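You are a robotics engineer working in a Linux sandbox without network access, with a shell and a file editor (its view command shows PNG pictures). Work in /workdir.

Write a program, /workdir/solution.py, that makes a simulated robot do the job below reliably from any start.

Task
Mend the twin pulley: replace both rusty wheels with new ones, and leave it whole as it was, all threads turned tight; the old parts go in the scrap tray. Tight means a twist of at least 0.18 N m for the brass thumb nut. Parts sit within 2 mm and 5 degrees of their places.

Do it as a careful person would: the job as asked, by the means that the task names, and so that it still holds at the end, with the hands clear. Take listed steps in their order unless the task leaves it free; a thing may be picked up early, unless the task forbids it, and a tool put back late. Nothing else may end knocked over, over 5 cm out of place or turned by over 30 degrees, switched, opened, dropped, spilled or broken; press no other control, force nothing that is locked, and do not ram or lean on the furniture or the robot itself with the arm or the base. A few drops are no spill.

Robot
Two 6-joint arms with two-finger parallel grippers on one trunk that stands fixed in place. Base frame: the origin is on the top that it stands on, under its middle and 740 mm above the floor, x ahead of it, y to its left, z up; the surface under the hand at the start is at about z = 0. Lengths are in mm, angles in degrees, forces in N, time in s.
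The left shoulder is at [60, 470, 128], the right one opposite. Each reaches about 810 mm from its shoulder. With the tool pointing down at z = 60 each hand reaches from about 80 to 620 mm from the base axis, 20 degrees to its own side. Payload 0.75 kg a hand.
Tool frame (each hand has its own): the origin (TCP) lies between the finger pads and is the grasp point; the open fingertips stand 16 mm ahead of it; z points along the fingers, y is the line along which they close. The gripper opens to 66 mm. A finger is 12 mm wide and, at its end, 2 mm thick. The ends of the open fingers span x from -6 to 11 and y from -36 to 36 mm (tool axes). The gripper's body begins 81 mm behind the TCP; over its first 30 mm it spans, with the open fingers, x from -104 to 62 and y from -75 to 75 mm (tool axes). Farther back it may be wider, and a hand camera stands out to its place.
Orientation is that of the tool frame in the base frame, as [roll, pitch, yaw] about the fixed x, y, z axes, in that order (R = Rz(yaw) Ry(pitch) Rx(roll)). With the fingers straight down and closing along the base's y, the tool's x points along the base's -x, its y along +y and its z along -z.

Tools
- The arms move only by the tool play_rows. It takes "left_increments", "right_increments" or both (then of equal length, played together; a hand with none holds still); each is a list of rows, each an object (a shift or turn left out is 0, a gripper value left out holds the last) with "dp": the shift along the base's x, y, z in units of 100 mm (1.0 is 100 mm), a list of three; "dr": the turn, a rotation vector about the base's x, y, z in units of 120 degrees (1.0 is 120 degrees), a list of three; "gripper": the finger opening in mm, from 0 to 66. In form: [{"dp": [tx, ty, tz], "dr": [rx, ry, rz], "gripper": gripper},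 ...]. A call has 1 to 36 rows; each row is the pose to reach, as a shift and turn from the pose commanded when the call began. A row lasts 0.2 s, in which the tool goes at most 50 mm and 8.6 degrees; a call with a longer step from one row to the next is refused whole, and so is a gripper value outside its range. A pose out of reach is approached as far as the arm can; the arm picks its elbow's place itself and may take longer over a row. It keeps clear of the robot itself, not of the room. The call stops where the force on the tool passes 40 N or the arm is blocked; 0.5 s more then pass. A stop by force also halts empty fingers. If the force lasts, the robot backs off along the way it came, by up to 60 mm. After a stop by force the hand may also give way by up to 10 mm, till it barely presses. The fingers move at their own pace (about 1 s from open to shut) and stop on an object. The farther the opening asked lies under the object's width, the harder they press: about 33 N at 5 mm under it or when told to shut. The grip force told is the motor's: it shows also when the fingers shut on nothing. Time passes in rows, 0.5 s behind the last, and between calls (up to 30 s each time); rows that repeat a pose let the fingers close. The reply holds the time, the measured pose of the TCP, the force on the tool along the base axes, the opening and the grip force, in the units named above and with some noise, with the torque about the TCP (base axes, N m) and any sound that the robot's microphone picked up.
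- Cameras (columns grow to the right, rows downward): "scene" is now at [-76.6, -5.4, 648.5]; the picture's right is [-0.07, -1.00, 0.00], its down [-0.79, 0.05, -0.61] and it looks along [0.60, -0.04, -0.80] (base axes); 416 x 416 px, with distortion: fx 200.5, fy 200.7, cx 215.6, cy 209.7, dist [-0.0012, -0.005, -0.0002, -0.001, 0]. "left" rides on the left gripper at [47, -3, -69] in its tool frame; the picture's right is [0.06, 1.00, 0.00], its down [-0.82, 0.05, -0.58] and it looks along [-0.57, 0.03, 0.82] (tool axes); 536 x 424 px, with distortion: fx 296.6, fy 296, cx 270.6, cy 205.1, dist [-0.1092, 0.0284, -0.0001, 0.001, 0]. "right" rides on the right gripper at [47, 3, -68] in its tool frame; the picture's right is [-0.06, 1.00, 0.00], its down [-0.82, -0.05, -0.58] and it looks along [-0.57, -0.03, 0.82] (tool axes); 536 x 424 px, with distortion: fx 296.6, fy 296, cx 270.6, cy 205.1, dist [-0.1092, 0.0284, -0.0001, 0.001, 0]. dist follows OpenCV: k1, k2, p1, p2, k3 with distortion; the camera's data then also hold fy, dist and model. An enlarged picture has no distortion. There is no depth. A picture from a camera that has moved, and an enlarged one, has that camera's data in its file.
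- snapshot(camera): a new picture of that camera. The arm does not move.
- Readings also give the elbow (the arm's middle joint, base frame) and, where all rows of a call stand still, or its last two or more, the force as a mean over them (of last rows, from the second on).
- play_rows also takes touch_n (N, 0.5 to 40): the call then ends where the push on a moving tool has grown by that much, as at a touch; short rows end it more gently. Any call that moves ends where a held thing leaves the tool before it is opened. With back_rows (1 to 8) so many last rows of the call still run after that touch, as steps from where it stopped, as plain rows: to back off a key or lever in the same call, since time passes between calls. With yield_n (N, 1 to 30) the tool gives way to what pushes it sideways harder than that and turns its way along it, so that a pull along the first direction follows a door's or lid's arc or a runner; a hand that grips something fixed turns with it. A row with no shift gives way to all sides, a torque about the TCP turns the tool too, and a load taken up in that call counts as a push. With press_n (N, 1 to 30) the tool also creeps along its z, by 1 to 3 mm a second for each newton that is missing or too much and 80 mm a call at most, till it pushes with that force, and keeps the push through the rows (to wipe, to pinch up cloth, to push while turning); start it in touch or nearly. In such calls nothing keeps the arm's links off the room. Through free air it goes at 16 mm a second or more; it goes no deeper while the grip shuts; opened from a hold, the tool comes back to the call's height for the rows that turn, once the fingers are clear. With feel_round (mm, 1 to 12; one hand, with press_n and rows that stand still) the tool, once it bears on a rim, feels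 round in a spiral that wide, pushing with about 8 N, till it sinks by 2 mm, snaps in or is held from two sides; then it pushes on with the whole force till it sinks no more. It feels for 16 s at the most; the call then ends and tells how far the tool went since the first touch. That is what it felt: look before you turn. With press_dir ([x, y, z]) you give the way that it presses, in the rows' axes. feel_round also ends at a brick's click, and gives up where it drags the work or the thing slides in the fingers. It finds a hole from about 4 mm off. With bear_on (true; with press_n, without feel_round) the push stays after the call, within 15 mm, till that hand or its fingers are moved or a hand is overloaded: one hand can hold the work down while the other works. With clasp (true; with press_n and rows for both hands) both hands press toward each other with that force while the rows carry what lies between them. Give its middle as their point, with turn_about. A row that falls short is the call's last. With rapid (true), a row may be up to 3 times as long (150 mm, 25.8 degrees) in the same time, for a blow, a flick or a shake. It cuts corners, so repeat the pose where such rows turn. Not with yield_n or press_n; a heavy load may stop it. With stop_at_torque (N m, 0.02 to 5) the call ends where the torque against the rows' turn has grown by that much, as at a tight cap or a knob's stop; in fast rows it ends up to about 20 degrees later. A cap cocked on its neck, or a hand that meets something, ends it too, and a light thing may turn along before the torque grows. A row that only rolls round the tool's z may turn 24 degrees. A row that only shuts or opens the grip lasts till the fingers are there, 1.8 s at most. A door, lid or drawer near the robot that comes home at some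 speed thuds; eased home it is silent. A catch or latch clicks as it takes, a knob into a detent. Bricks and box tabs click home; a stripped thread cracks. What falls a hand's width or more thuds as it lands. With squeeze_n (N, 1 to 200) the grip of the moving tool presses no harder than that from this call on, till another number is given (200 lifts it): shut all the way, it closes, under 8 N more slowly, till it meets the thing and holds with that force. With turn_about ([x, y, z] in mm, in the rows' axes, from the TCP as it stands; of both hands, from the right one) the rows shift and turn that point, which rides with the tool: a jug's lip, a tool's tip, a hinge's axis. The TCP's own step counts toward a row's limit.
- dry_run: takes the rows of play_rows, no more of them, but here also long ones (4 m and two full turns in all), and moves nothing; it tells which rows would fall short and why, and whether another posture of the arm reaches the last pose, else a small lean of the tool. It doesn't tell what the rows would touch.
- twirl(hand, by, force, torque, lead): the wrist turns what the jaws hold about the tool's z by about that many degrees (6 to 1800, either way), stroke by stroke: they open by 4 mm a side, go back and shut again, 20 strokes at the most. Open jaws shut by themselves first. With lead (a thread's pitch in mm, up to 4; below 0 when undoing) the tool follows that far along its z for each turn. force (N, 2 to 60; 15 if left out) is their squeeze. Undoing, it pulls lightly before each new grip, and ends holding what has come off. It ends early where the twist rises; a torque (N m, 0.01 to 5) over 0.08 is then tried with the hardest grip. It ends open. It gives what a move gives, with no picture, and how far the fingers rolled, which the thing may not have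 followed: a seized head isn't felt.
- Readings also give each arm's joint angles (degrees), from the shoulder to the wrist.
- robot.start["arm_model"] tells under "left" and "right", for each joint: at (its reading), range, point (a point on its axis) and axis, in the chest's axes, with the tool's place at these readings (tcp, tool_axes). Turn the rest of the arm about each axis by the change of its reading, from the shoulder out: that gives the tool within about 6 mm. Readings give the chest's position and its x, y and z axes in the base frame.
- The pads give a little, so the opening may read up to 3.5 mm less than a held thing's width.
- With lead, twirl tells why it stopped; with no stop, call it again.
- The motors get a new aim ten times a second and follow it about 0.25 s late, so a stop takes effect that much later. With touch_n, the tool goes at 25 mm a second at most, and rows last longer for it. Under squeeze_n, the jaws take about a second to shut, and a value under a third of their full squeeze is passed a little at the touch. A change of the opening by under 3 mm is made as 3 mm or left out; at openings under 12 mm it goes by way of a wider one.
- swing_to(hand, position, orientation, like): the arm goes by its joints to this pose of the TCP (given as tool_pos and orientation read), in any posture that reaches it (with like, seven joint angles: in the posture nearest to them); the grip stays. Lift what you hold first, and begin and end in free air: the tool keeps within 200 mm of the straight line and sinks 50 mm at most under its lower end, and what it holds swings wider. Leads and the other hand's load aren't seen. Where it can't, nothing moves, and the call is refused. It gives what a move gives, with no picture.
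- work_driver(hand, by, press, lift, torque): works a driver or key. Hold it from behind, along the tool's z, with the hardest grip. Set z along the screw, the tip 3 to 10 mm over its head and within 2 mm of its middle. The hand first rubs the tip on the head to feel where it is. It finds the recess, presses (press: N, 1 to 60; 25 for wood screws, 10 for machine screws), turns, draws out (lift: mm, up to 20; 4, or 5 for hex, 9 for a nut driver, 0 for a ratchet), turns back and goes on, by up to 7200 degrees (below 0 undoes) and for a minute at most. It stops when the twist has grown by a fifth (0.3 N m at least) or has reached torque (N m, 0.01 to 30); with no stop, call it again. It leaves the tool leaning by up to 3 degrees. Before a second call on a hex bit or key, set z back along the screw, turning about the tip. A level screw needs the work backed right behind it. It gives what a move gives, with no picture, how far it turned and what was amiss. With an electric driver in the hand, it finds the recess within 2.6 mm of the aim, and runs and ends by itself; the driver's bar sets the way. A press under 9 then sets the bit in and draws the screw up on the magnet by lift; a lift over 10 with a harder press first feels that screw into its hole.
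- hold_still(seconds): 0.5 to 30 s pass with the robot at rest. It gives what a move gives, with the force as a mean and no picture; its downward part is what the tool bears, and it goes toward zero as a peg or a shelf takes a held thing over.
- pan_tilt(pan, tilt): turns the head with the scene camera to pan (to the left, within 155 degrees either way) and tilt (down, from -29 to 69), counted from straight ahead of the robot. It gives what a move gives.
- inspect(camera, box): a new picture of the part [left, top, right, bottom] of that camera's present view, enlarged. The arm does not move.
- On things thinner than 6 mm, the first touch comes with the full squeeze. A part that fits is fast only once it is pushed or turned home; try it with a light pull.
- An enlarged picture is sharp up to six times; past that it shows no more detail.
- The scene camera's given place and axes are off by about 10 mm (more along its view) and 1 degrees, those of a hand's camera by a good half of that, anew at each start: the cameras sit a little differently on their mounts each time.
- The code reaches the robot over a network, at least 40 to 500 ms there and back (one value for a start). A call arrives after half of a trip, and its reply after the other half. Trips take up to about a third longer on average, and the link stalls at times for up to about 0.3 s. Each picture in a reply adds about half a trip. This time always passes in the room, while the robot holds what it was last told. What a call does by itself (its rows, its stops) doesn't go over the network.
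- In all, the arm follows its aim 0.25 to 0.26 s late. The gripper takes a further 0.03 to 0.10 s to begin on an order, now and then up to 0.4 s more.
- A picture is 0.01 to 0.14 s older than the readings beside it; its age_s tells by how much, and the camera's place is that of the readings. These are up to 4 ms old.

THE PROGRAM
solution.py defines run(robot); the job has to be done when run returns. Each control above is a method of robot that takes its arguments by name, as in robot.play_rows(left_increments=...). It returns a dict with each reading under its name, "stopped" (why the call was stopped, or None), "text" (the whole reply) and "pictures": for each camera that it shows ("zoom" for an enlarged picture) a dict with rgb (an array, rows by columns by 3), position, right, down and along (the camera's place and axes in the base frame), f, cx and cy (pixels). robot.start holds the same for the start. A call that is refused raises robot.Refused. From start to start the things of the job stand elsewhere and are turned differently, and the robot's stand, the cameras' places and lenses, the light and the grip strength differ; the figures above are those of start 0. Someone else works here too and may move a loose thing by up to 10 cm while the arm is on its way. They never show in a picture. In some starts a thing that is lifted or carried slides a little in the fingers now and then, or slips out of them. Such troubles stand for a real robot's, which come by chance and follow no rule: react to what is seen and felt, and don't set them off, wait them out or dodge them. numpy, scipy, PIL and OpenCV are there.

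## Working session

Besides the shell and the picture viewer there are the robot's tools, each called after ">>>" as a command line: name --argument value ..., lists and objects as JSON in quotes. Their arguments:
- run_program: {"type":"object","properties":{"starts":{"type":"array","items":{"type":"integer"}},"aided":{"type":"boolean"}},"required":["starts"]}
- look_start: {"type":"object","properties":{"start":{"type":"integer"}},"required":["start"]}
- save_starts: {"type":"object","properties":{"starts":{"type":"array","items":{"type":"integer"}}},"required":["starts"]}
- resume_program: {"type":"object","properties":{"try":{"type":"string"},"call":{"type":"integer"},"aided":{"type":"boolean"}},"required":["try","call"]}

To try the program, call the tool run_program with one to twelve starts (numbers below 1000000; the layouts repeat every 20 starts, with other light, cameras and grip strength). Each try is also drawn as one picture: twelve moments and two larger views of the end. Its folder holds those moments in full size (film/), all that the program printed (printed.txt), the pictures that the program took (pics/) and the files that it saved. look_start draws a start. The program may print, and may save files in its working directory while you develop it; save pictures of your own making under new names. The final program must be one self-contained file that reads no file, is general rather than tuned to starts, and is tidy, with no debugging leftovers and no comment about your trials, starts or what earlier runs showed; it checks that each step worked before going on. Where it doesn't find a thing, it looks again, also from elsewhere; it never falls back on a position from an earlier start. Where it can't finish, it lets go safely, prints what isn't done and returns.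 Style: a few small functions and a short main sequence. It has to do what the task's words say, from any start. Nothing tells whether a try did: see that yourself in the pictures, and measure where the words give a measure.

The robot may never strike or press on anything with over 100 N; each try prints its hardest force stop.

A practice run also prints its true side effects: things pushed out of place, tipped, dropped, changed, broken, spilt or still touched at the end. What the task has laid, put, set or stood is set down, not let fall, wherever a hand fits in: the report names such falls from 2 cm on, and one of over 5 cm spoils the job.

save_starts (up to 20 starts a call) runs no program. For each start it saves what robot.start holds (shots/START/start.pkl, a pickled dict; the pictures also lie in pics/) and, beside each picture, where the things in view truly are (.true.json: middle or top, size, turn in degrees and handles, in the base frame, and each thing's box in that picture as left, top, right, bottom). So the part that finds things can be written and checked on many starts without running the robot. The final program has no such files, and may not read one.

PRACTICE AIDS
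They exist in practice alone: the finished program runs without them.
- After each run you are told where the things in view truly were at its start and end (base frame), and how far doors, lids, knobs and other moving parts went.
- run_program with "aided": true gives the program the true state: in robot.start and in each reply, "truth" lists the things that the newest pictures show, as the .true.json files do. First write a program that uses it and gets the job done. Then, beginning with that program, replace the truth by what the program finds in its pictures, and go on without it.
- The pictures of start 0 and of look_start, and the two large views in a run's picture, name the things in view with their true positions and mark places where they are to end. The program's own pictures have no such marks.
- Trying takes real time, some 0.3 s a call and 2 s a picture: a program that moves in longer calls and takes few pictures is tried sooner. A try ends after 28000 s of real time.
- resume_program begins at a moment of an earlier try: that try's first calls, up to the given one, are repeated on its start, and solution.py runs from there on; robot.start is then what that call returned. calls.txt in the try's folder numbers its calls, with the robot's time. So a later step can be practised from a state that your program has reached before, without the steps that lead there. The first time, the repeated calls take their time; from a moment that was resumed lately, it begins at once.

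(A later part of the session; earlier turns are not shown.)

```bash
cd /workdir && cat src/c_hand.py src/d_bench.py
```

```text
# ---------------------------------------------------------------- the arms

JOINTS = [0, 1, 3, 4, 5, 6]
DEAD_BAND = np.array([0.27, 0.55, 0.58, 0.25, 0.22, 0.32])
TIP, HOVER, WIDE_OPEN = 16.0, 112.0, 66.0


def pointing_down(p, yaw=0.0):
    """A tool pose with the fingers down; yaw is the way that the hand camera faces."""
    return pose(p, spin([0, 0, yaw]) @ np.diag([-1.0, 1.0, -1.0]))


class Chain:
    """Kinematics of one arm."""

    def __init__(self, start, name):
        model, chest = start["arm_model"][name], np.array(start["chest position"])
        self.at, self.range = np.array(model["at"])[JOINTS], np.array(model["range"], float)[JOINTS]
        self.range[5] = -np.inf, np.inf
        self.points = np.array(model["point"])[JOINTS] + chest
        self.axes = np.array([a / norm(a) for a in np.array(model["axis"])[JOINTS]])
        u, _, v = np.linalg.svd(np.array(model["tool_axes"]).T)
        self.tool = pose(np.array(model["tcp"]) + chest, u @ v)

    def forward(self, angles):
        """The tool's pose, and how it shifts and turns per degree of each joint."""
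        T, axes, points = np.eye(4), [], []
        for axis, point, turn in zip(self.axes, self.points, spin(self.axes * (angles - self.at)[:, None])):
            axes.append(T[:3, :3] @ axis)
            points.append(apply(T, point))
            T = T @ pose(point - turn @ point, turn)
        T = T @ self.tool
        return T, np.c_[np.radians(np.cross(axes, T[:3, 3] - points)), axes].T

    def solve(self, T, angles):
        """Joint angles near the given ones for a tool pose, or as close to it as the arm gets."""
        for _ in range(40):
            now, jacobian = self.forward(angles)
            miss = np.r_[T[:3, 3] - now[:3, 3], rotvec(T[:3, :3] @ now[:3, :3].T)]
            if abs(miss).max() < 0.003:
                break
            step = np.linalg.solve(jacobian.T @ jacobian + 0.003 * np.eye(6), jacobian.T @ miss)
            angles = np.clip(angles + step * min(1, 15 / abs(step).max()), *self.range.T)
        return angles


class Hand:
    """One arm with its gripper and camera.  Poses given and returned are true ones, as far as they are known:
    shift and bend correct the readings, lead is how far each joint's command is ahead of the joint."""

    def __init__(self, robot, name):
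        self.robot, self.name, self.side = robot, name, 1 if name == "left" else -1
        self.chain = Chain(robot.start, name)
        self.shoulder = self.chain.points[1, :2]
        self.stated_mount = self.mount = inv(self.chain.tool) @ View(robot.start["pictures"][name]).T
        self.shift, self.bend, self.lead = np.zeros(3), np.zeros(6), np.zeros(6)
        self.part, self.held, self.width = None, None, 0.0
        self.read(robot.start)
        self.command = self.angles

    def read(self, reply):
        name = self.name
        turn = Rotation.from_euler("xyz", reply[name + "_orientation"], degrees=True).as_matrix()
        self.angles = self.chain.solve(pose(reply[name + "_tool_pos"], turn), np.array(reply[name + "_joint angles"])[JOINTS])
        self.opening, self.twist = reply[name + "_grip_width"], reply[name + "_ft_torque"][2]
        self.force = np.array(reply[name + "_force"])  #D

    @property
    def tool(self):
        return pose(self.shift) @ self.chain.forward(self.angles + self.bend)[0]

    def angles_for(self, T, near):
        return self.chain.solve(pose(-self.shift) @ T, near + self.bend) - self.bend

    def distance(self, xy):
        return norm(xy - self.shift[:2] - self.shoulder, axis=-1)

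    def bearing(self, xy):
        way = xy - self.shift[:2] - self.shoulder
        return np.degrees(np.arctan2(way[1], way[0]))

    def rates(self, point):
        """How a point that rides with the tool shifts per degree of each joint."""
        T, jacobian = self.chain.forward(self.angles + self.bend)
        return jacobian[:3] + np.radians(np.cross(jacobian[3:].T, T[:3, :3] @ point)).T

    def correct(self, camera):
        """Take this as the camera's true pose at the present readings."""
        tool = camera @ inv(self.mount)
        for _ in range(3):
            T, jacobian = self.chain.forward(self.angles + self.bend)
            self.bend[3:] += np.linalg.solve(jacobian[3:, 3:], rotvec(tool[:3, :3] @ T[:3, :3].T))
        self.shift = tool[:3, 3] - self.chain.forward(self.angles + self.bend)[0][:3, 3]

    def look(self):
        """A picture from the hand's camera; it also shows how a held part lies in the fingers."""
        view = View(self.robot.snapshot(camera=self.name)["pictures"][self.name])
        angles = self.chain.solve(view.T @ inv(self.stated_mount), self.angles)
        self.angles, self.lead = angles, self.lead + self.angles - angles
        view.T = self.tool @ self.mount
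        for side in (-1, 1):
            pixels = view.project(apply(inv(self.mount), finger_corners(self.opening, side)))
            pixels[[0, 4]] += 4 * (pixels[[0, 4]] - pixels[[1, 3]])
            cv2.fillConvexPoly(view.blind, cv2.convexHull(pixels.astype(np.int32)), 1)
        view.blind = cv2.dilate(view.blind, np.ones((9, 9), np.uint8))
        if self.part:
            T, agree = view.search(self.part.shape, inv(self.mount) @ self.held, (3, 1, 2, 1, 2.5, 1), 35)
            trace('held', view, self.part.shape, T, agree, self.mount @ T, self.held)  #D
            if agree > 0.45:
                self.held = self.mount @ T
        return view

    def calibrate(self):
        """Find how the camera sits on the hand from where it sees the fingers."""
        view = View(self.robot.snapshot(camera=self.name)["pictures"][self.name])
        T, agree = view.search(finger_shape(self.opening), inv(self.stated_mount), (8, 8, 8, 0.5, 0.5, 0.5), 60,
                               scales=np.arange(0.82, 1.2, 0.03))
        say('mount', self.name, round(agree, 2), inv(T)[:3, 3])  #D
        if agree > 0.7:
            self.mount = inv(T)
        return agree > 0.7

    def call(self, control, **arguments):
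        """Call a control of the robot, and make sure that a held part is still there afterwards."""
        reply, before = getattr(self.robot, control)(**arguments), self.angles
        self.read(reply)
        self.lead = self.lead + before - self.angles
        if reply["stopped"]:
            say('stopped', reply["stopped"])  #D
            self.command, self.lead = self.command - self.lead, np.zeros(6)
        if self.part and self.opening < self.width - 4:
            part, self.part = self.part, None
            part.state, part.place = "lost", upright((*(self.tool @ self.held)[:2, 3], 0), yaw_of(self.tool @ self.held))
            raise Trouble(f"the {part.name} slipped out of the {self.name} hand")
        return reply

    def play(self, steps, opening=None, **options):
        """Play rows that change the joints' commands by these steps, each counted from the present command."""
        origin, done = self.command, np.zeros(6)
        for first in range(0, len(steps), 36):
            start, rows = self.chain.forward(self.command)[0], []
            for step in steps[first:first + 36]:
                T = self.chain.forward(origin + step)[0]
                rows.append({"dp": list((T[:3, 3] - start[:3, 3]) / 100), "dr": list(rotvec(T[:3, :3] @ start[:3, :3].T) / 120)})
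            if opening is not None:
                rows[0]["gripper"] = float(opening)
            self.command, self.lead, done = origin + step, self.lead + step - done, step
            reply = self.call("play_rows", **{self.name + "_increments": rows}, **options)
            if reply["stopped"] and "stop_at_torque" not in options:
                raise Trouble(f"the {self.name} arm was stopped: {reply['stopped']}")
        return reply

    def drive(self, path, pressing=False, **options):
        """Take the joints through these angles.  Each command leads its joint by the dead band of its friction;
        a greater lead, which presses on something, is kept only if asked for."""
        steps, lead, angles = [], self.lead, self.angles
        for target in path:
            easing = 0 if pressing else 1
            lead = np.clip(lead + 4 * (target - angles), np.minimum(-DEAD_BAND, lead + easing), np.maximum(DEAD_BAND, lead - easing))
            steps.append(target - self.angles + lead - self.lead)
            angles = target
        reply = self.play(steps, **options)
        if not pressing:
            self.lead = self.lead.clip(-DEAD_BAND, DEAD_BAND)
        return reply

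    def move(self, goal, pace=45.0, **options):
        """Go straight to the goal at up to pace mm a row; the wrist rolls the way that keeps it in its range."""
        start, way, shares = self.tool, [self.angles], np.linspace(0, 1, 13)
        for share in shares[1:]:
            way.append(self.angles_for(between(start, goal, share), way[-1]))
        way = np.array(way)
        way[:, 5] = np.linspace(way[0, 5], wrapped(way[-1, 5]), len(way))
        turn = abs(way[-1] - way[0])[[0, 5]].sum() + tilt_of(inv(start) @ goal)
        count = int(1.5 * max(norm(goal[:3, 3] - start[:3, 3]) / pace, turn / 20)) + 2
        time = np.arange(1, count + 1) / count
        path = np.array([np.interp(time * time * (3 - 2 * time), shares, joint) for joint in way.T]).T
        self.drive(path, rapid=True, **options)

    def nudge(self, point, goal, down=0.0):
        """Shift a point that rides with the tool sideways to the goal by the wrist alone, whose steps are finest."""
        rates, step = self.rates(point), np.zeros(6)
        step[3:5] = np.linalg.solve(rates[:2, 3:5], (goal - apply(self.tool, point))[:2])
        step[1] = -down / rates[2, 1]
        self.play([step])

    def dip(self, depth):
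        """Go down by the shoulder alone, whose arc is exact where several joints would stick and slip."""
        step = np.eye(6)[1] * -depth / self.rates(np.zeros(3))[2, 1]
        self.drive([self.angles + share * step for share in (0.3, 0.6, 1)], pressing=True)

    def settle(self, goal):
        """Go to a pose close by, slowly, and correct what the joints' friction leaves."""
        self.move(goal, pace=12)
        for _ in range(4):
            miss = goal[:3, 3] - self.tool[:3, 3]
            if abs(miss[2]) > 1.3:
                self.move(goal)
            elif norm(miss[:2]) > 1.1:
                self.nudge(np.zeros(3), goal[:3, 3])
            else:
                break

    def roll(self, by, pace=22.0, **options):
        """Turn the last joint alone, counter-clockwise from above; a push or pull stays as it is."""
        count = int(abs(by) / pace) + 1
        step = np.eye(6)[5] * by * np.sign(self.chain.forward(self.angles)[1][5, 5]) / count
        return self.play([step * min(i, count) for i in range(1, count + 2)], rapid=pace > 8, **options)

    def rise(self, pace=45.0):
        """Go straight up to the height at which the hand travels."""
        if self.tool[2, 3] < HOVER - 8:
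            self.move(raised(self.tool, HOVER - self.tool[2, 3]), pace)

    def take(self, part, facing, squeeze=200):
        """Shut the fingers on a part that lies between them."""
        self.play([np.zeros(6)], opening=0, squeeze_n=squeeze)
        say('take', part.name, self.opening, (inv(self.tool) @ part.place)[:3, 3])  #D
        if not -5 < self.opening - part.shape.size[1] < 2.5:
            self.play([np.zeros(6)], opening=part.opening)
            raise Trouble(f"the {self.name} hand missed the {part.name}")
        self.part, self.width, self.held = part, self.opening, inv(self.tool) @ upright(part.place[:3, 3], facing)
        self.held[1, 3] = 0

    def release(self):
        part, self.part = self.part, None
        self.play([np.zeros(6)], opening=min(part.opening, self.opening + 14))


# ---------------------------------------------------------------- the bench and what lies on it

REACH, NEAREST = 565.0, 125.0
FINGERS = [(x, y, 0) for x in (-8, 12) for y in (-55, -45, -35, 35, 45, 55)]
BODY = [(x, side * y, 0) for x, y in ((-104, 30), (-70, 50), (-35, 75), (35, 75), (62, 30)) for side in (-1, 1)]


@dataclass(eq=False)
class Part:
    """A thing to handle.  Its place is the middle of its underside; seat is that point in the pulley's frame.
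    Its state is seated, held, loose, lost or scrapped."""
    name: str
    shape: Shape
    place: np.ndarray
    state: str
    seat: tuple = None
    red: bool = False

    @property
    def opening(self):
        return min(WIDE_OPEN, self.shape.size[1] + 17)

    def grasp(self, facing):
        """The tool's pose for holding it: the cover beside its middle, where a brass tab stands in the way."""
        ahead, height = {id(COVER): (-25, 1.8), id(NUT): (0, 3)}.get(id(self.shape), (3, 1.8))
        return upright(self.place[:3, 3], facing) @ pointing_down((ahead, 0, TIP + height))

    def lookout(self, facing):
        """The tool's pose at travelling height from which the hand camera sees all of it."""
        ahead, height = min(0, 20 - self.shape.size[0] / 2), HOVER + 25 * (self.shape is TRAY)
        return upright((*self.place[:2, 3], 0), facing) @ pointing_down((ahead, 0, height))


class Bench:
    """What is known of the table: the pulley, the tray, the parts, and where there is room."""

    def __init__(self, robot):
        self.robot, self.parts = robot, []
        self.hands = [Hand(robot, "left"), Hand(robot, "right")]
        self.pulley = self.tray = self.room_low = self.room_high = None

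    def rest(self, but=None):
        """Take the hands up and aside."""
        for hand in self.hands:
            home = pointing_down((280, hand.side * 430, 270))
            if hand is not but and norm(hand.tool[:3, 3] - home[:3, 3]) > 50:
                hand.rise()
                hand.move(home)

    def survey(self, pan=0):
        """A map of the table from enlarged pictures of the scene camera."""
        self.rest()
        self.robot.pan_tilt(pan=pan, tilt=58)
        size = np.tile(self.robot.start["pictures"]["scene"]["rgb"].shape[1::-1], 2)
        boxes = [np.array([u, v, u + 0.34, v + 0.31]) * size for u in (0, 0.33, 0.66) for v in (0.33, 0.63)]
        return Plan([View(self.robot.inspect(camera="scene", box=[int(n) for n in box])["pictures"]["zoom"]) for box in boxes])

    def overlook(self, hand, xy):
        """A map of the table round a point, from high above it with a hand's camera."""
        self.rest(but=hand)
        facing, out = hand.bearing(xy), np.clip(hand.distance(xy) - 50, 220, 450)
        hand.rise()
        hand.move(upright((*(hand.shoulder + hand.shift[:2]), 0), facing) @ pointing_down((out, 0, 270)), opening=None if hand.part else WIDE_OPEN)
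        return Plan([hand.look()])

    def map_room(self, plan):
        """Distances to all else on the table, for the fingers, and to tall things, for the gripper's body."""
        other = ((plan.filled > 0.5) | ~plan.seen) & (self.gap(Plan.GRID) > 22)
        other = cv2.morphologyEx(other.astype(np.uint8), cv2.MORPH_OPEN, np.ones((3, 3), np.uint8))
        tall = cv2.distanceTransform(other, cv2.DIST_L2, 5) * Plan.CELL > 30
        for xy, radius in [((0, 0), 35)] + [(hand.shoulder, 70) for hand in self.hands]:
            tall |= norm(Plan.GRID - xy, axis=-1) < radius
        self.room_low, self.room_high = (cv2.distanceTransform(np.uint8(mask == 0), cv2.DIST_L2, 5) * Plan.CELL for mask in (other, tall))

    def gap(self, xy, but=None):
        """How far these points lie from the pulley, the tray and the loose parts."""
        things = [part for part in (self.tray, *self.parts) if part and part is not but and part.state == "loose"]
        return np.min([FRAME.gap(self.pulley, xy)] + [part.shape.gap(part.place, xy) for part in things], axis=0)

    def unexplained(self, but=None):
        """For the cells of a map: 0 where a hand reaches and no other known thing lies, else -1."""
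        far = np.min([hand.distance(Plan.GRID) for hand in self.hands], axis=0)
        return -1.0 * ((self.gap(Plan.GRID, but) < 5) | (far < NEAREST) | (far > REACH + 25))

    def facing(self, hand, part):
        """The way for the hand to face at a part that leaves it the most room and its wrist unrolled."""
        bearing = hand.bearing(part.place[:2, 3])

        def cells(xy):
            return tuple(np.clip((xy - Plan.GRID[0, 0]) / Plan.CELL, 0, np.array(Plan.GRID.shape[:2]) - 1).astype(int).T)

        def merit(yaw):
            fingers, body = (apply(part.grasp(yaw), points)[:, :2] for points in (FINGERS, BODY))
            room = np.minimum(self.room_low[cells(fingers)], self.gap(fingers, but=part)).clip(-20, 15)
            above, roll = self.room_high[cells(body)].clip(0, 25), abs(wrapped(yaw - bearing))
            return room.min() + room.mean() + above.min() + above.mean() - roll / 30 - max(0, roll - 140)

        if part.state == "seated":
            return yaw_of(self.pulley) + min((-90, 90), key=lambda yaw: abs(wrapped(yaw_of(self.pulley) + yaw - bearing)))
        return max(np.arange(0, 360, 10) if part.shape.round else yaw_of(part.place) + np.array([0, 180]), key=merit)

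    def free_spot(self, part, hands):
        """A clear place on the mat near the pulley, in reach of these hands and, if it can be, of no other."""
        xy, radius = Plan.GRID, part.shape.size[0] / 2
        merit = (np.minimum(self.room_low, self.gap(xy, but=part)) - radius).clip(None, 45) + 0.4 * self.room_high.clip(0, 110 + radius)
        merit -= 0.03 * norm(xy - self.pulley[:2, 3], axis=-1)
        for hand in self.hands:
            far = hand.distance(xy)
            if hand in hands:
                merit -= 3 * (far - REACH + 12).clip(0) + 0.03 * (far - 470).clip(0) + (280 - far).clip(0)
            else:
                merit -= 0.15 * (REACH + 60 - far).clip(0, 80)
        return xy[np.unravel_index(merit.argmax(), merit.shape)]

    def hand_for(self, *points):
        """The hand that best reaches all these points of the table, else the first of them."""
        def stretch(hand):
            far = [hand.distance(xy) for xy in points]
            return max(far) if NEAREST < min(far) and max(far) < REACH else 1000 + far[0]
        return min(self.hands, key=stretch)

    def blockers(self, hand, view, but=None):
        """The shapes that may hide edges from a hand's camera, with their poses in its frame."""
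        seated = [(part.shape, inv(view.T) @ part.place) for part in self.parts
                  if part.state == "seated" and part not in (but, hand.part)]
        return seated + ([(hand.part.shape, inv(hand.mount) @ hand.held)] if hand.part else [])

    def sight(self, hand):
        """Find where the hand truly is from how its camera sees the pulley."""
        for _ in range(2):
            view = hand.look()
            T, agree = view.search(FRAME, inv(view.T) @ self.pulley, (8, 8, 8, 2.5, 2.5, 2.5), 70, self.blockers(hand, view),
                                   rolls=(-4, 0, 4), scales=(0.94, 1, 1.06))
            trace('frame', view, FRAME, T, agree, self.pulley @ inv(T), view.T)  #D
            if agree > 0.55:
                hand.correct(self.pulley @ inv(T))
                view.T = hand.tool @ hand.mount
                return view
        raise Trouble(f"the {hand.name} camera does not make out the pulley")

    def spot(self, hand, part):
        """Look for a loose part at about its place; if it is there, learn just where, and the hand's true height."""
        view = hand.look()
        turn = 0.1 if part.shape.round else 15
        T, agree = view.search(part.shape, inv(view.T) @ part.place, (25, 25, 5, 1, 1, turn), 70, self.blockers(hand, view),
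                               rolls=(0,) if part.shape.round else range(-15, 16, 5), scales=(0.95, 1, 1.05))
        seen = view.T @ T
        trace('spot ' + part.name, view, part.shape, T, agree, seen, part.place)  #D
        if agree < 0.55 or abs(seen[2, 3] - part.place[2, 3]) > 16 or tilt_of(seen) > 8:
            return False
        if part.state != "scrapped" and any(other.state == "loose" and other is not part and other.shape.gap(other.place, seen[:2, 3]) < 0 for other in self.parts):
            return False
        part.place = upright((*seen[:2, 3], part.place[2, 3]), yaw_of(seen))
        hand.correct(part.place @ inv(T))
        return True

    def whereabouts(self, part, hand):
        """Places where a loose part may be: where it was, then what a hand's camera and the scene camera show."""
        last = part.place
        if part.state != "lost":
            yield last
        for make_plan in (lambda: self.overlook(hand, last[:2, 3]), self.survey, lambda: self.survey(pan=-20)):
            bonus = self.unexplained(but=part) - norm(Plan.GRID - last[:2, 3], axis=-1).clip(0, 300) / 2000
            yield from make_plan().find(part.shape, part.red, yaw_of(last), bonus)[:2]

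    def locate(self, part, choose_hand):
        """Bring a hand over a loose part, wherever it now lies; gives that hand and the way it faces."""
        last = part.place
        for part.place in self.whereabouts(part, choose_hand()):
            hand = choose_hand()
            if NEAREST < hand.distance(part.place[:2, 3]) < REACH + 25:
                self.rest(but=hand)
                hand.rise()
                hand.move(part.lookout(self.facing(hand, part)), opening=None if hand.part else part.opening)
                if self.spot(hand, part):
                    part.state = "loose"
                    return hand, self.facing(hand, part)
        part.place = last
        raise Trouble(f"the {part.name} is nowhere to be seen")
```

```bash
cd /workdir && cat src/e_job.py dev/harness.py
```

```text
# ---------------------------------------------------------------- handling

def prepare(bench):
    """Take the hands aside, check their cameras, and find the pulley, the tray and the new wheels."""
    for hand in bench.hands:
        hand.move(raised(hand.tool, max(0, 270 - hand.tool[2, 3])), opening=WIDE_OPEN)
    bench.rest()
    for hand in bench.hands:
        for _ in range(4):
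            if hand.calibrate():
                break
            hand.roll(35)
        else:
            raise Trouble(f"the {hand.name} camera does not make out its fingers")
    for pan in (0, -20, 20):
        plan = bench.survey(pan)
        pulleys, trays = plan.find(FRAME), plan.find(TRAY, red=True, yaw=90)
        if pulleys and trays:
            bench.pulley, bench.tray = pulleys[0], Part("scrap tray", TRAY, trays[0], "loose", red=True)
            wheels = plan.find(WHEEL, bonus=bench.unexplained())
            if len(wheels) >= 2:
                break
    else:
        raise Trouble("the pulley, the tray and two new wheels are not all in sight")
    bench.parts = [Part("new wheel", WHEEL, place, "loose") for place in wheels[:2]]
    bench.map_room(plan)
    say('survey', bench.pulley[:2, 3], yaw_of(bench.pulley), trays[0][:2, 3], [w[:2, 3] for w in wheels])  #D
    return sorted(bench.parts, key=lambda wheel: wheel.place[1, 3])


def seated_part(bench, name, shape, seat, red=False):
    bench.parts.append(Part(name, shape, bench.pulley @ upright(seat, 90), "seated", seat, red))
    return bench.parts[-1]


def go_over(bench, hand, xy, facing, opening=None):
    """Bring the hand over a point of the pulley, and find where it truly is."""
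    bench.rest(but=hand)
    hand.rise()
    hand.move(pointing_down((*xy, HOVER), facing), opening=opening)
    return bench.sight(hand)


def measure(bench, hand, view, part):
    """How a part on the pulley lies, in the frame of where it should lie; None if it is not to be seen there."""
    blockers = bench.blockers(hand, view, but=part) + [(FRAME, inv(view.T) @ bench.pulley)]
    T, agree = view.search(part.shape, inv(view.T) @ part.place, (0.7, 0.7, 6, 1, 1, 1), 30, blockers)
    trace('measure ' + part.name, view, part.shape, T, agree, view.T @ T, part.place)  #D
    return inv(part.place) @ view.T @ T if agree > 0.45 else None


def pick(bench, part, aim):
    """Take a part off its pin or off the mat, with a hand that also reaches the point aim if one does."""
    def choose_hand():
        return bench.hand_for(part.place[:2, 3], aim)

    if part.state == "seated":
        hand = choose_hand()
        facing = bench.facing(hand, part)
        go_over(bench, hand, part.grasp(facing)[:2, 3], facing, part.opening)
    else:
        hand, facing = bench.locate(part, choose_hand)
    hand.move(raised(part.grasp(facing), 24), pace=25)
    if part.state == "seated":
        bench.sight(hand)
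    elif not bench.spot(hand, part):
        raise Trouble(f"the {part.name} is no longer under the hand")
    hand.settle(part.grasp(facing))
    hand.take(part, facing)
    if part.state == "seated": bench.sight(hand); say('on pin', (inv(bench.pulley) @ hand.tool @ hand.held)[:3, 3], tilt_of(hand.tool @ hand.held))  #D
    pace, part.state = (9 if part.state == "seated" else 30), "held"
    hand.rise(pace)
    say('lifted', part.name, hand.force)  #D
    return hand


def set_down(hand, place, state):
    """Set the held part down on a level surface; tells whether the place was clear."""
    part = hand.part
    hand.move(raised(place, HOVER - TIP - place[2, 3]) @ inv(hand.held))
    hand.look()
    hand.move(raised(place, 14) @ inv(hand.held), pace=30)
    hand.move(raised(place, -4) @ inv(hand.held), pace=7, pressing=True)
    lies = hand.tool @ hand.held
    say('set down', part.name, lies[:3, 3], hand.force)  #D
    clear = lies[2, 3] < place[2, 3] + 6
    if clear:
        part.state, part.place = state, upright((*lies[:2, 3], place[2, 3]), yaw_of(lies))
        hand.release()
    hand.rise()
    return clear


def park(bench, hand, also=()):
    """Set the held part down on a free spot of the mat, in reach of the hands in also as well."""
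    part = hand.part
    for _ in range(3):
        xy = bench.free_spot(part, [hand, *also])
        part.place = upright((*xy, 0), yaw_of(hand.tool @ hand.held))
        if set_down(hand, upright((*xy, 0), bench.facing(hand, part)), "loose"):
            return
        bench.room_low = np.minimum(bench.room_low, norm(Plan.GRID - xy, axis=-1) - 40)
    raise Trouble(f"there is no clear spot for the {part.name}")


def scrap(bench, hand):
    """Lay the held wheel in the free half of the tray, and see that it lies there."""
    part = hand.part
    _, facing = bench.locate(bench.tray, lambda: hand)
    half = 1 if any(other.state == "scrapped" for other in bench.parts) else -1
    for along in (38 * half, -38 * half):
        if set_down(hand, upright(apply(bench.tray.place, (along, 0, TRAY_FLOOR)), facing), "scrapped"):
            bench.spot(hand, part)  #D
            return
    raise Trouble(f"there is no room in the tray for the {part.name}")


def line_up(bench, hand, goal):
    """Hold the part level a little over the goal, and nudge it until the camera shows it in line."""
    over = raised(goal, 4)
    hand.move(over @ inv(hand.held), pace=12)
    for _ in range(8):
        bench.sight(hand)
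        lies, rates = hand.tool @ hand.held, hand.rates(hand.held[:3, 3])
        aim = goal[:3, 3] + rates[:, 1] / rates[2, 1] * (lies[2, 3] - goal[2, 3])
        say('line', lies[:3, 3] - aim, lies[2, 3] - goal[2, 3], rotvec((inv(goal) @ lies)[:3, :3]))  #D
        if abs(lies[2, 3] - over[2, 3]) > 2.7 or norm(rotvec((inv(goal) @ lies)[:3, :3])) > 1.8:
            hand.move(over @ inv(hand.held))
        elif norm(aim - lies[:3, 3]) > 0.6:
            hand.nudge(hand.held[:3, 3], aim)
        else:
            return


def enter(bench, hand, goal, depth):
    """Press the part lightly on the pin's top and slide it about until its hole has sunk by depth over the pin."""
    hand.dip((hand.tool @ hand.held)[2, 3] - goal[2, 3] + 6)
    for attempt in range(8):
        bench.sight(hand)
        off = (hand.tool @ hand.held - goal)[:3, 3]
        say('enter', off, hand.force)  #D
        if off[2] < -depth:
            return True
        aside = 0.25 * max(0, attempt - 1) * np.array([np.cos(2.4 * attempt), np.sin(2.4 * attempt), 0])
        hand.nudge(hand.held[:3, 3], goal[:3, 3] + aside, down=1.5 * (attempt < 4))
    return False


def thread(bench, hand, top, depth):
    """Put the held part's hole over its pin, whose top is at that height; gives the part's pose on its seat."""
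    part = hand.part
    xy = apply(bench.pulley, part.seat)[:2]
    facing = bench.facing(hand, Part(part.name, part.shape, upright((*xy, 0)), "seated"))
    goal = upright((*xy, top), facing)
    go_over(bench, hand, (goal @ inv(hand.held))[:2, 3], facing)
    for _ in range(3):
        line_up(bench, hand, goal)
        if enter(bench, hand, goal, depth):
            return upright((*xy, part.seat[2]), facing)
        hand.move(raised(hand.tool, 12))
    raise Trouble(f"the {part.name} does not go onto its pin")


def mount(bench, hand):
    """Slide the held part down its pin, let go, and see that it sits on its seat."""
    part = hand.part
    seat = thread(bench, hand, STUD_TOP if part.shape is COVER else PIN_TOP, 2.0)
    for wiggle in (0, 1.5, -1.5, 0):
        hand.move(raised(seat, -3) @ upright((0, 0, 0), wiggle) @ inv(hand.held), pace=5)
        bench.sight(hand)
        say('slid', (inv(seat) @ hand.tool @ hand.held)[:3, 3], tilt_of(hand.tool @ hand.held), hand.force)  #D
        if (hand.tool @ hand.held)[2, 3] < seat[2, 3] + 1.5:
            break
    part.state, part.place = "seated", seat
    hand.release()
    hand.move(raised(hand.tool, 30))
    off = measure(bench, hand, bench.sight(hand), part)
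    if off is None or norm(off[:3, 3]) > 2:
        part.place = seat if off is None else raised(seat, off[2, 3])
        raise Trouble(f"the {part.name} does not sit on its seat")


def bring(bench, part, aim, put):
    """Pick a part up and put it at the point aim, by way of the mat if it has to change hands.  What goes
    wrong on the way is tried again from where the part then is."""
    for _ in range(7):
        hand = next((hand for hand in bench.hands if hand.part is part), None)
        try:
            if hand:
                hand.rise(9)
                park(bench, hand)
            hand = pick(bench, part, aim)
            if hand.distance(aim) < REACH + 10:
                return put(bench, hand)
            park(bench, hand, also=bench.hands)
        except Trouble as trouble:
            print(f"{trouble}; trying again")
    raise Trouble(f"the {part.name} could not be put where it belongs")


# ---------------------------------------------------------------- the nut

STROKE, PITCH = 320.0, 1.25


def wind_back(bench, hand, nut, way):
    """Roll the open hand back over the nut for a stroke that way round, and measure the nut's height."""
    facing = hand.bearing(nut.place[:2, 3]) - way * STROKE / 2
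    hand.move(raised(nut.grasp(facing), 7), opening=nut.opening)
    off = measure(bench, hand, bench.sight(hand), nut)
    if off is None:
        nut.state = "lost"
        raise Trouble("the brass thumb nut is not on its thread")
    nut.place = raised(nut.place, off[2, 3])
    say('nut height', nut.place[2, 3], off[:2, 3], SPY.true('nut'))  #D
    return facing


def unscrew(bench, nut):
    """Turn the nut off stroke by stroke, pulling on it lightly, and set it aside."""
    hand = bench.hand_for(nut.place[:2, 3])
    go_over(bench, hand, nut.place[:2, 3], yaw_of(bench.pulley), nut.opening)
    for _ in range(14):
        facing = wind_back(bench, hand, nut, 1)
        hand.settle(nut.grasp(facing))
        hand.take(nut, facing)
        low = hand.tool[2, 3]
        hand.move(raised(hand.tool, 8), pressing=True)
        hand.roll(STROKE)
        say('stroke', hand.tool[2, 3] - low, hand.force, hand.twist)  #D
        if hand.tool[2, 3] > low + 3.5:
            hand.move(raised(hand.tool, 6), pressing=True)
        if hand.tool[2, 3] > low + 8:
            nut.state = "held"
            hand.rise()
            return park(bench, hand)
        hand.release()
    raise Trouble("the brass thumb nut does not come off")


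def screw_on(bench, hand):
    """Start the held nut on the stud, run it down and tighten it."""
    nut = hand.part
    xy = apply(bench.pulley, nut.seat)[:2]
    seat = thread(bench, hand, STUD_TOP, 1.2)
    hand.roll(hand.bearing(xy) + STROKE / 2 - yaw_of(seat), pace=12)
    bench.sight(hand); say('backed', (inv(seat) @ hand.tool @ hand.held)[:3, 3], hand.force, hand.angles[5])  #D
    hand.roll(-STROKE, pace=12)
    bench.sight(hand); say('started', (inv(seat) @ hand.tool @ hand.held)[:3, 3], hand.force, hand.angles[5])  #D
    nut.state, nut.place = "seated", upright((*xy, (hand.tool @ hand.held)[2, 3]))
    hand.release()
    for _ in range(12):
        facing = wind_back(bench, hand, nut, -1)
        hand.settle(nut.grasp(facing))
        left = (nut.place[2, 3] - seat[2, 3]) / PITCH * 360
        if left < 200:
            break
        hand.take(nut, facing, squeeze=12)
        hand.move(raised(hand.tool, -2), pressing=True)
        hand.roll(-min(STROKE, left - 120))
        say('stroke', hand.force, hand.twist)  #D
        hand.release()
    hand.take(nut, facing, squeeze=8)
    for k in range(30):  #D
        hand.roll(-10, pace=5); say('twist', round(hand.angles[5], 1), round(hand.lead[5], 2), hand.twist)  #D
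    hand.release()
    hand.rise()


# ---------------------------------------------------------------- the job

def mend(bench):
    new_wheels = prepare(bench)
    nut = seated_part(bench, "brass thumb nut", NUT, (0, 0, 57))
    cover = seated_part(bench, "cover plate", COVER, (0, 0, 49))
    collars = [seated_part(bench, "steel collar", COLLAR, (0, y, 40)) for y in (-PIN_Y, PIN_Y)]
    old_wheels = [seated_part(bench, "rusty wheel", WHEEL, (0, y, 28), red=True) for y in (-PIN_Y, PIN_Y)]
    for new, old in zip(new_wheels, old_wheels):
        new.seat = old.seat

    unscrew(bench, nut)
    for part in (cover, *collars):
        bring(bench, part, part.place[:2, 3], park)
    for wheel in old_wheels:
        bring(bench, wheel, bench.tray.place[:2, 3], scrap)
    for part in (*new_wheels, *collars, cover):
        bring(bench, part, apply(bench.pulley, part.seat)[:2], mount)
    bring(bench, nut, bench.pulley[:2, 3], screw_on)
    bench.rest()


def run(robot):
    mend(Bench(robot))


# ======== development harness
import pickle as _pk, time as _time
np.set_printoptions(precision=1,suppress=True,linewidth=200)
class Spy:
    def __init__(s,robot):
        s._r=robot; s.start=robot.start; s.Refused=robot.Refused; s.log=[]; s.truth=robot.start.get('truth'); s.last=robot.start
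    def __getattr__(s,name):
        def call(**k):
            r=getattr(s._r,name)(**k)
            e=dict(r); e['pictures']={c:{a:b for a,b in p.items() if a!='rgb'} for c,p in r.get('pictures',{}).items()}
            s.log.append((name,k,e)); s.truth=r.get('truth',s.truth)
            if 't' in r: s.last=r
            for l in r['text'].split('\n'):
                if 'sound' in l or 'heard' in l: say('SOUND',l)
            return r
        return call
    def true(s,name): return [(t['centre'],t['tilt']) for t in s.truth or [] if name in t['name'] and 'centre' in t]
NOTES=[]; LINES=[]
_run=run
def run(robot):
    global SPY
    SPY=Spy(robot)
    try: _run(SPY)
    finally:
        _pk.dump(dict(start={k:v for k,v in robot.start.items() if k!='pictures'},log=SPY.log,notes=NOTES),open('log.pkl','wb'))
        open('say.txt','w').write('\n'.join(LINES)+'\n')
def say(*a): LINES.append(f'[{len(SPY.log)}] '+' '.join(f'{x:.2f}' if isinstance(x,float) else str(x) for x in a))
_print=print
def print(*a): say('PRINT',*a); _print(f'[{len(SPY.log)}]',*a)
def trace(what,view,shape,T,agree,new,old):
    d=inv(old)@new; name=[k for k,v in globals().items() if v is shape][0]
    NOTES.append(dict(call=len(SPY.log),what=what,shape=name,T=T,agree=agree,new=new,old=old))
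    say('  ~',what,round(agree,2),d[:3,3],rotvec(d[:3,:3]))
```

```bash
cd /workdir && cat dev/lib.py dev/brief.py dev/raw.py dev/show.py; ls dev runs runs/012_start101; cat runs/012_start101/printed.txt | tail -30
```

```text
import json,pickle,sys,glob,os
from PIL import Image, ImageDraw
for _f in sorted(glob.glob('/workdir/src/[a-z]_*.py')): exec(open(_f).read())
def say(*a): pass
def trace(*a): pass
np.set_printoptions(precision=2,suppress=True,linewidth=200)
def load(path):
    d=json.load(open(path[:-4]+'.json')); d['rgb']=np.array(Image.open(path).convert('RGB')); return d
def overlay(v,items,scale=2,gamma=0.6,box=None,text=''):
    im=Image.fromarray((255*(v.rgb/255)**gamma).astype(np.uint8)); im=im.resize((int(im.width*scale),int(im.height*scale)),Image.BICUBIC); d=ImageDraw.Draw(im); r=1 if scale>=2 else .6
    for pts,T,c in items:
        for u,w in v.project(apply(T,pts[:,:3])):
            u,w=(u+.5)*scale-.5,(w+.5)*scale-.5; d.ellipse([u-r,w-r,u+r,w+r],fill=c)
    if box is not None: im=im.crop([b*scale for b in box])
    ImageDraw.Draw(im).text((3,3),text,fill=(255,255,0)); return im
def sheet(ims,out,cols=2):
    w=max(i.width for i in ims);h=max(i.height for i in ims); W=Image.new('RGB',(w*cols,h*((len(ims)+cols-1)//cols)))
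    for k,im in enumerate(ims): W.paste(im,((k%cols)*w,(k//cols)*h))
    W.save(out)
class Run:
    def __init__(s,d):
        s.dir=glob.glob('/workdir/runs/'+d+'*')[0]; s.__dict__.update(pickle.load(open(s.dir+'/log.pkl','rb')))
        files=sorted([f for f in glob.glob(s.dir+'/pics/*.png') if not os.path.basename(f).startswith('000_')],key=lambda f:int(os.path.basename(f).split('_')[0]))
        s.pics=dict(zip([i+1 for i,(n,k,r) in enumerate(s.log) if n in('snapshot','inspect')],files))
    def view(s,c): return View(load(s.pics[c]))
    def show(s,c,**k):
        v=s.view(c); N=[n for n in s.notes if n['call']==c]
        return overlay(v,[(v.visible(globals()[n['shape']],n['T'],()),n['T'],(0,255,0) if n['shape']=='FRAME' else (255,0,255)) for n in N],text=f"{c} "+' '.join(f"{n['what']} {n['agree']:.2f}" for n in N),**k)
import sys,glob,re
f=glob.glob('/workdir/runs/'+sys.argv[1]+'*')[0]+'/say.txt'; lo,hi=int(sys.argv[2]),int(sys.argv[3]); allv=len(sys.argv)>4
for l in open(f):
    m=re.match(r'\[(\d+)\]',l)
    if not m or not lo<=int(m[1])<=hi: continue
    if '~ frame' in l and not allv and float(l.split()[3])>0.7: continue
    if '~ held' in l and not allv and float(l.split()[3])>0.7: continue
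    l=l.replace('; the commanded pose is now the measured one','').replace(' (the readings are from after the stop)','').replace('the force on the tool passed its limit','FORCE').replace('brass thumb ','')
    print(re.sub(r'\[ ','[',re.sub(r' +',' ',l.strip()))[:150])
exec(open('/workdir/dev/lib.py').read())
np.set_printoptions(precision=1)
R=Run(sys.argv[1])
for a,b in zip(sys.argv[2::2],sys.argv[3::2]):
  for i in range(int(a),int(b)+1):
    n,k,r=R.log[i-1]
    if n!='play_rows': print(i,n,{a:b for a,b in k.items() if a!='camera'}, r.get('text','')[-0:0]); continue
    h='left' if 'left_increments' in k else 'right'; rows=k[h+'_increments']
    print(i,h[0],len(rows),'dp',np.array(rows[-1]['dp'])*100,'dr',np.array(rows[-1]['dr'])*120,'g',rows[0].get('gripper',''),'->',r[h+'_tool_pos'],r[h+'_orientation'][:2],'F',r[h+'_force'],'Tz',r[h+'_ft_torque'][2],'w',r[h+'_grip_width'],(r['stopped'] or '')[:40])
  print()
exec(open('/workdir/dev/lib.py').read())
# show.py run cols scale calls...
R=Run(sys.argv[1]); sheet([R.show(int(c),scale=float(sys.argv[3])) for c in sys.argv[4:]],'/workdir/dev/m.png',int(sys.argv[2]))
dev:
a1.py
a3.py
a5.py
a6.py
base.py
brief.py
e1.py
e2.py
e3.py
e4.py
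e5.py
e6.py
fing.py
fing2.py
fitmodel.py
handeye.pkl
harness.py
lib.py
m.png
m1.py
m2.png
m2.py
mont.py
o0.png
o1.png
o10.png
o2.png
o3.png
o4.png
o5.png
o6.png
o7.png
o8.png
o9.png
raw.py
scenes0.png
scenes1.png
show.py
t2.py
t_scene.py
vis.py

runs:
002_start10
003_start0
004_start0
005_start0
006_start0
007_start1
007_start2
007_start5
008_start0
009_start0
010_start100
010_start101
011_start100
011_start106
012_start100
012_start101

runs/012_start101:
calls.txt
film
film.png
log.pkl
pics
printed.txt
say.txt
solution.py
[211] the right arm was stopped: stopped in row 1 (right hand): the force on the tool passed its limit at 49 N (the readings are from after the stop); the commanded pose is now the measured one; trying again
[222] the right arm was stopped: stopped in row 1 (right hand): the force on the tool passed its limit at 40 N (the readings are from after the stop); the commanded pose is now the measured one; trying again
[223] the right arm was stopped: stopped in row 5 (right hand): the held thing left the tool; the commanded pose is now the measured one; trying again
[230] the right arm was stopped: stopped in row 1 (right hand): the force on the tool passed its limit at 46 N (the readings are from after the stop); the commanded pose is now the measured one; trying again
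[269] the right arm was stopped: stopped in row 1 (right hand): the force on the tool passed its limit at 56 N (the readings are from after the stop); the commanded pose is now the measured one; trying again
[278] the right arm was stopped: stopped in row 1 (right hand): the force on the tool passed its limit at 48 N (the readings are from after the stop); the commanded pose is now the measured one; trying again
[444] the left arm was stopped: stopped in row 1 (left hand): the force on the tool passed its limit at 48 N (the readings are from after the stop); the commanded pose is now the measured one; trying again
[478] the brass thumb nut slipped out of the left hand; trying again
[496] the brass thumb nut is nowhere to be seen; trying again
[513] the brass thumb nut is nowhere to be seen; trying again
[530] the brass thumb nut is nowhere to be seen; trying again
[547] the brass thumb nut is nowhere to be seen; trying again
[564] the brass thumb nut is nowhere to be seen; trying again
Traceback (most recent call last):
  File "solution.py", line 1044, in run
    try: _run(SPY)
         ~~~~^^^^^
  File "solution.py", line 1019, in run
    mend(Bench(robot))
    ~~~~^^^^^^^^^^^^^^
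  File "solution.py", line 1014, in mend
    bring(bench, nut, bench.pulley[:2, 3], screw_on)
    ~~~~~^^^^^^^^^^^^^^^^^^^^^^^^^^^^^^^^^^^^^^^^^^^
  File "solution.py", line 924, in bring
    raise Trouble(f"the {part.name} could not be put where it belongs")
<run_path>.Trouble: the brass thumb nut could not be put where it belongs
```

```bash
cd /workdir && python3 dev/brief.py runs/012_start101 0 600 | head -300
```

```text
Traceback (most recent call last):
  File "/workdir/dev/brief.py", line 2, in <module>
    f=glob.glob('/workdir/runs/'+sys.argv[1]+'*')[0]+'/say.txt'; lo,hi=int(sys.argv[2]),int(sys.argv[3]); allv=len(sys.argv)>4
      ~~~~~~~~~~~~~~~~~~~~~~~~~~~~~~~~~~~~~~~~~~~^^^
IndexError: list index out of range
```

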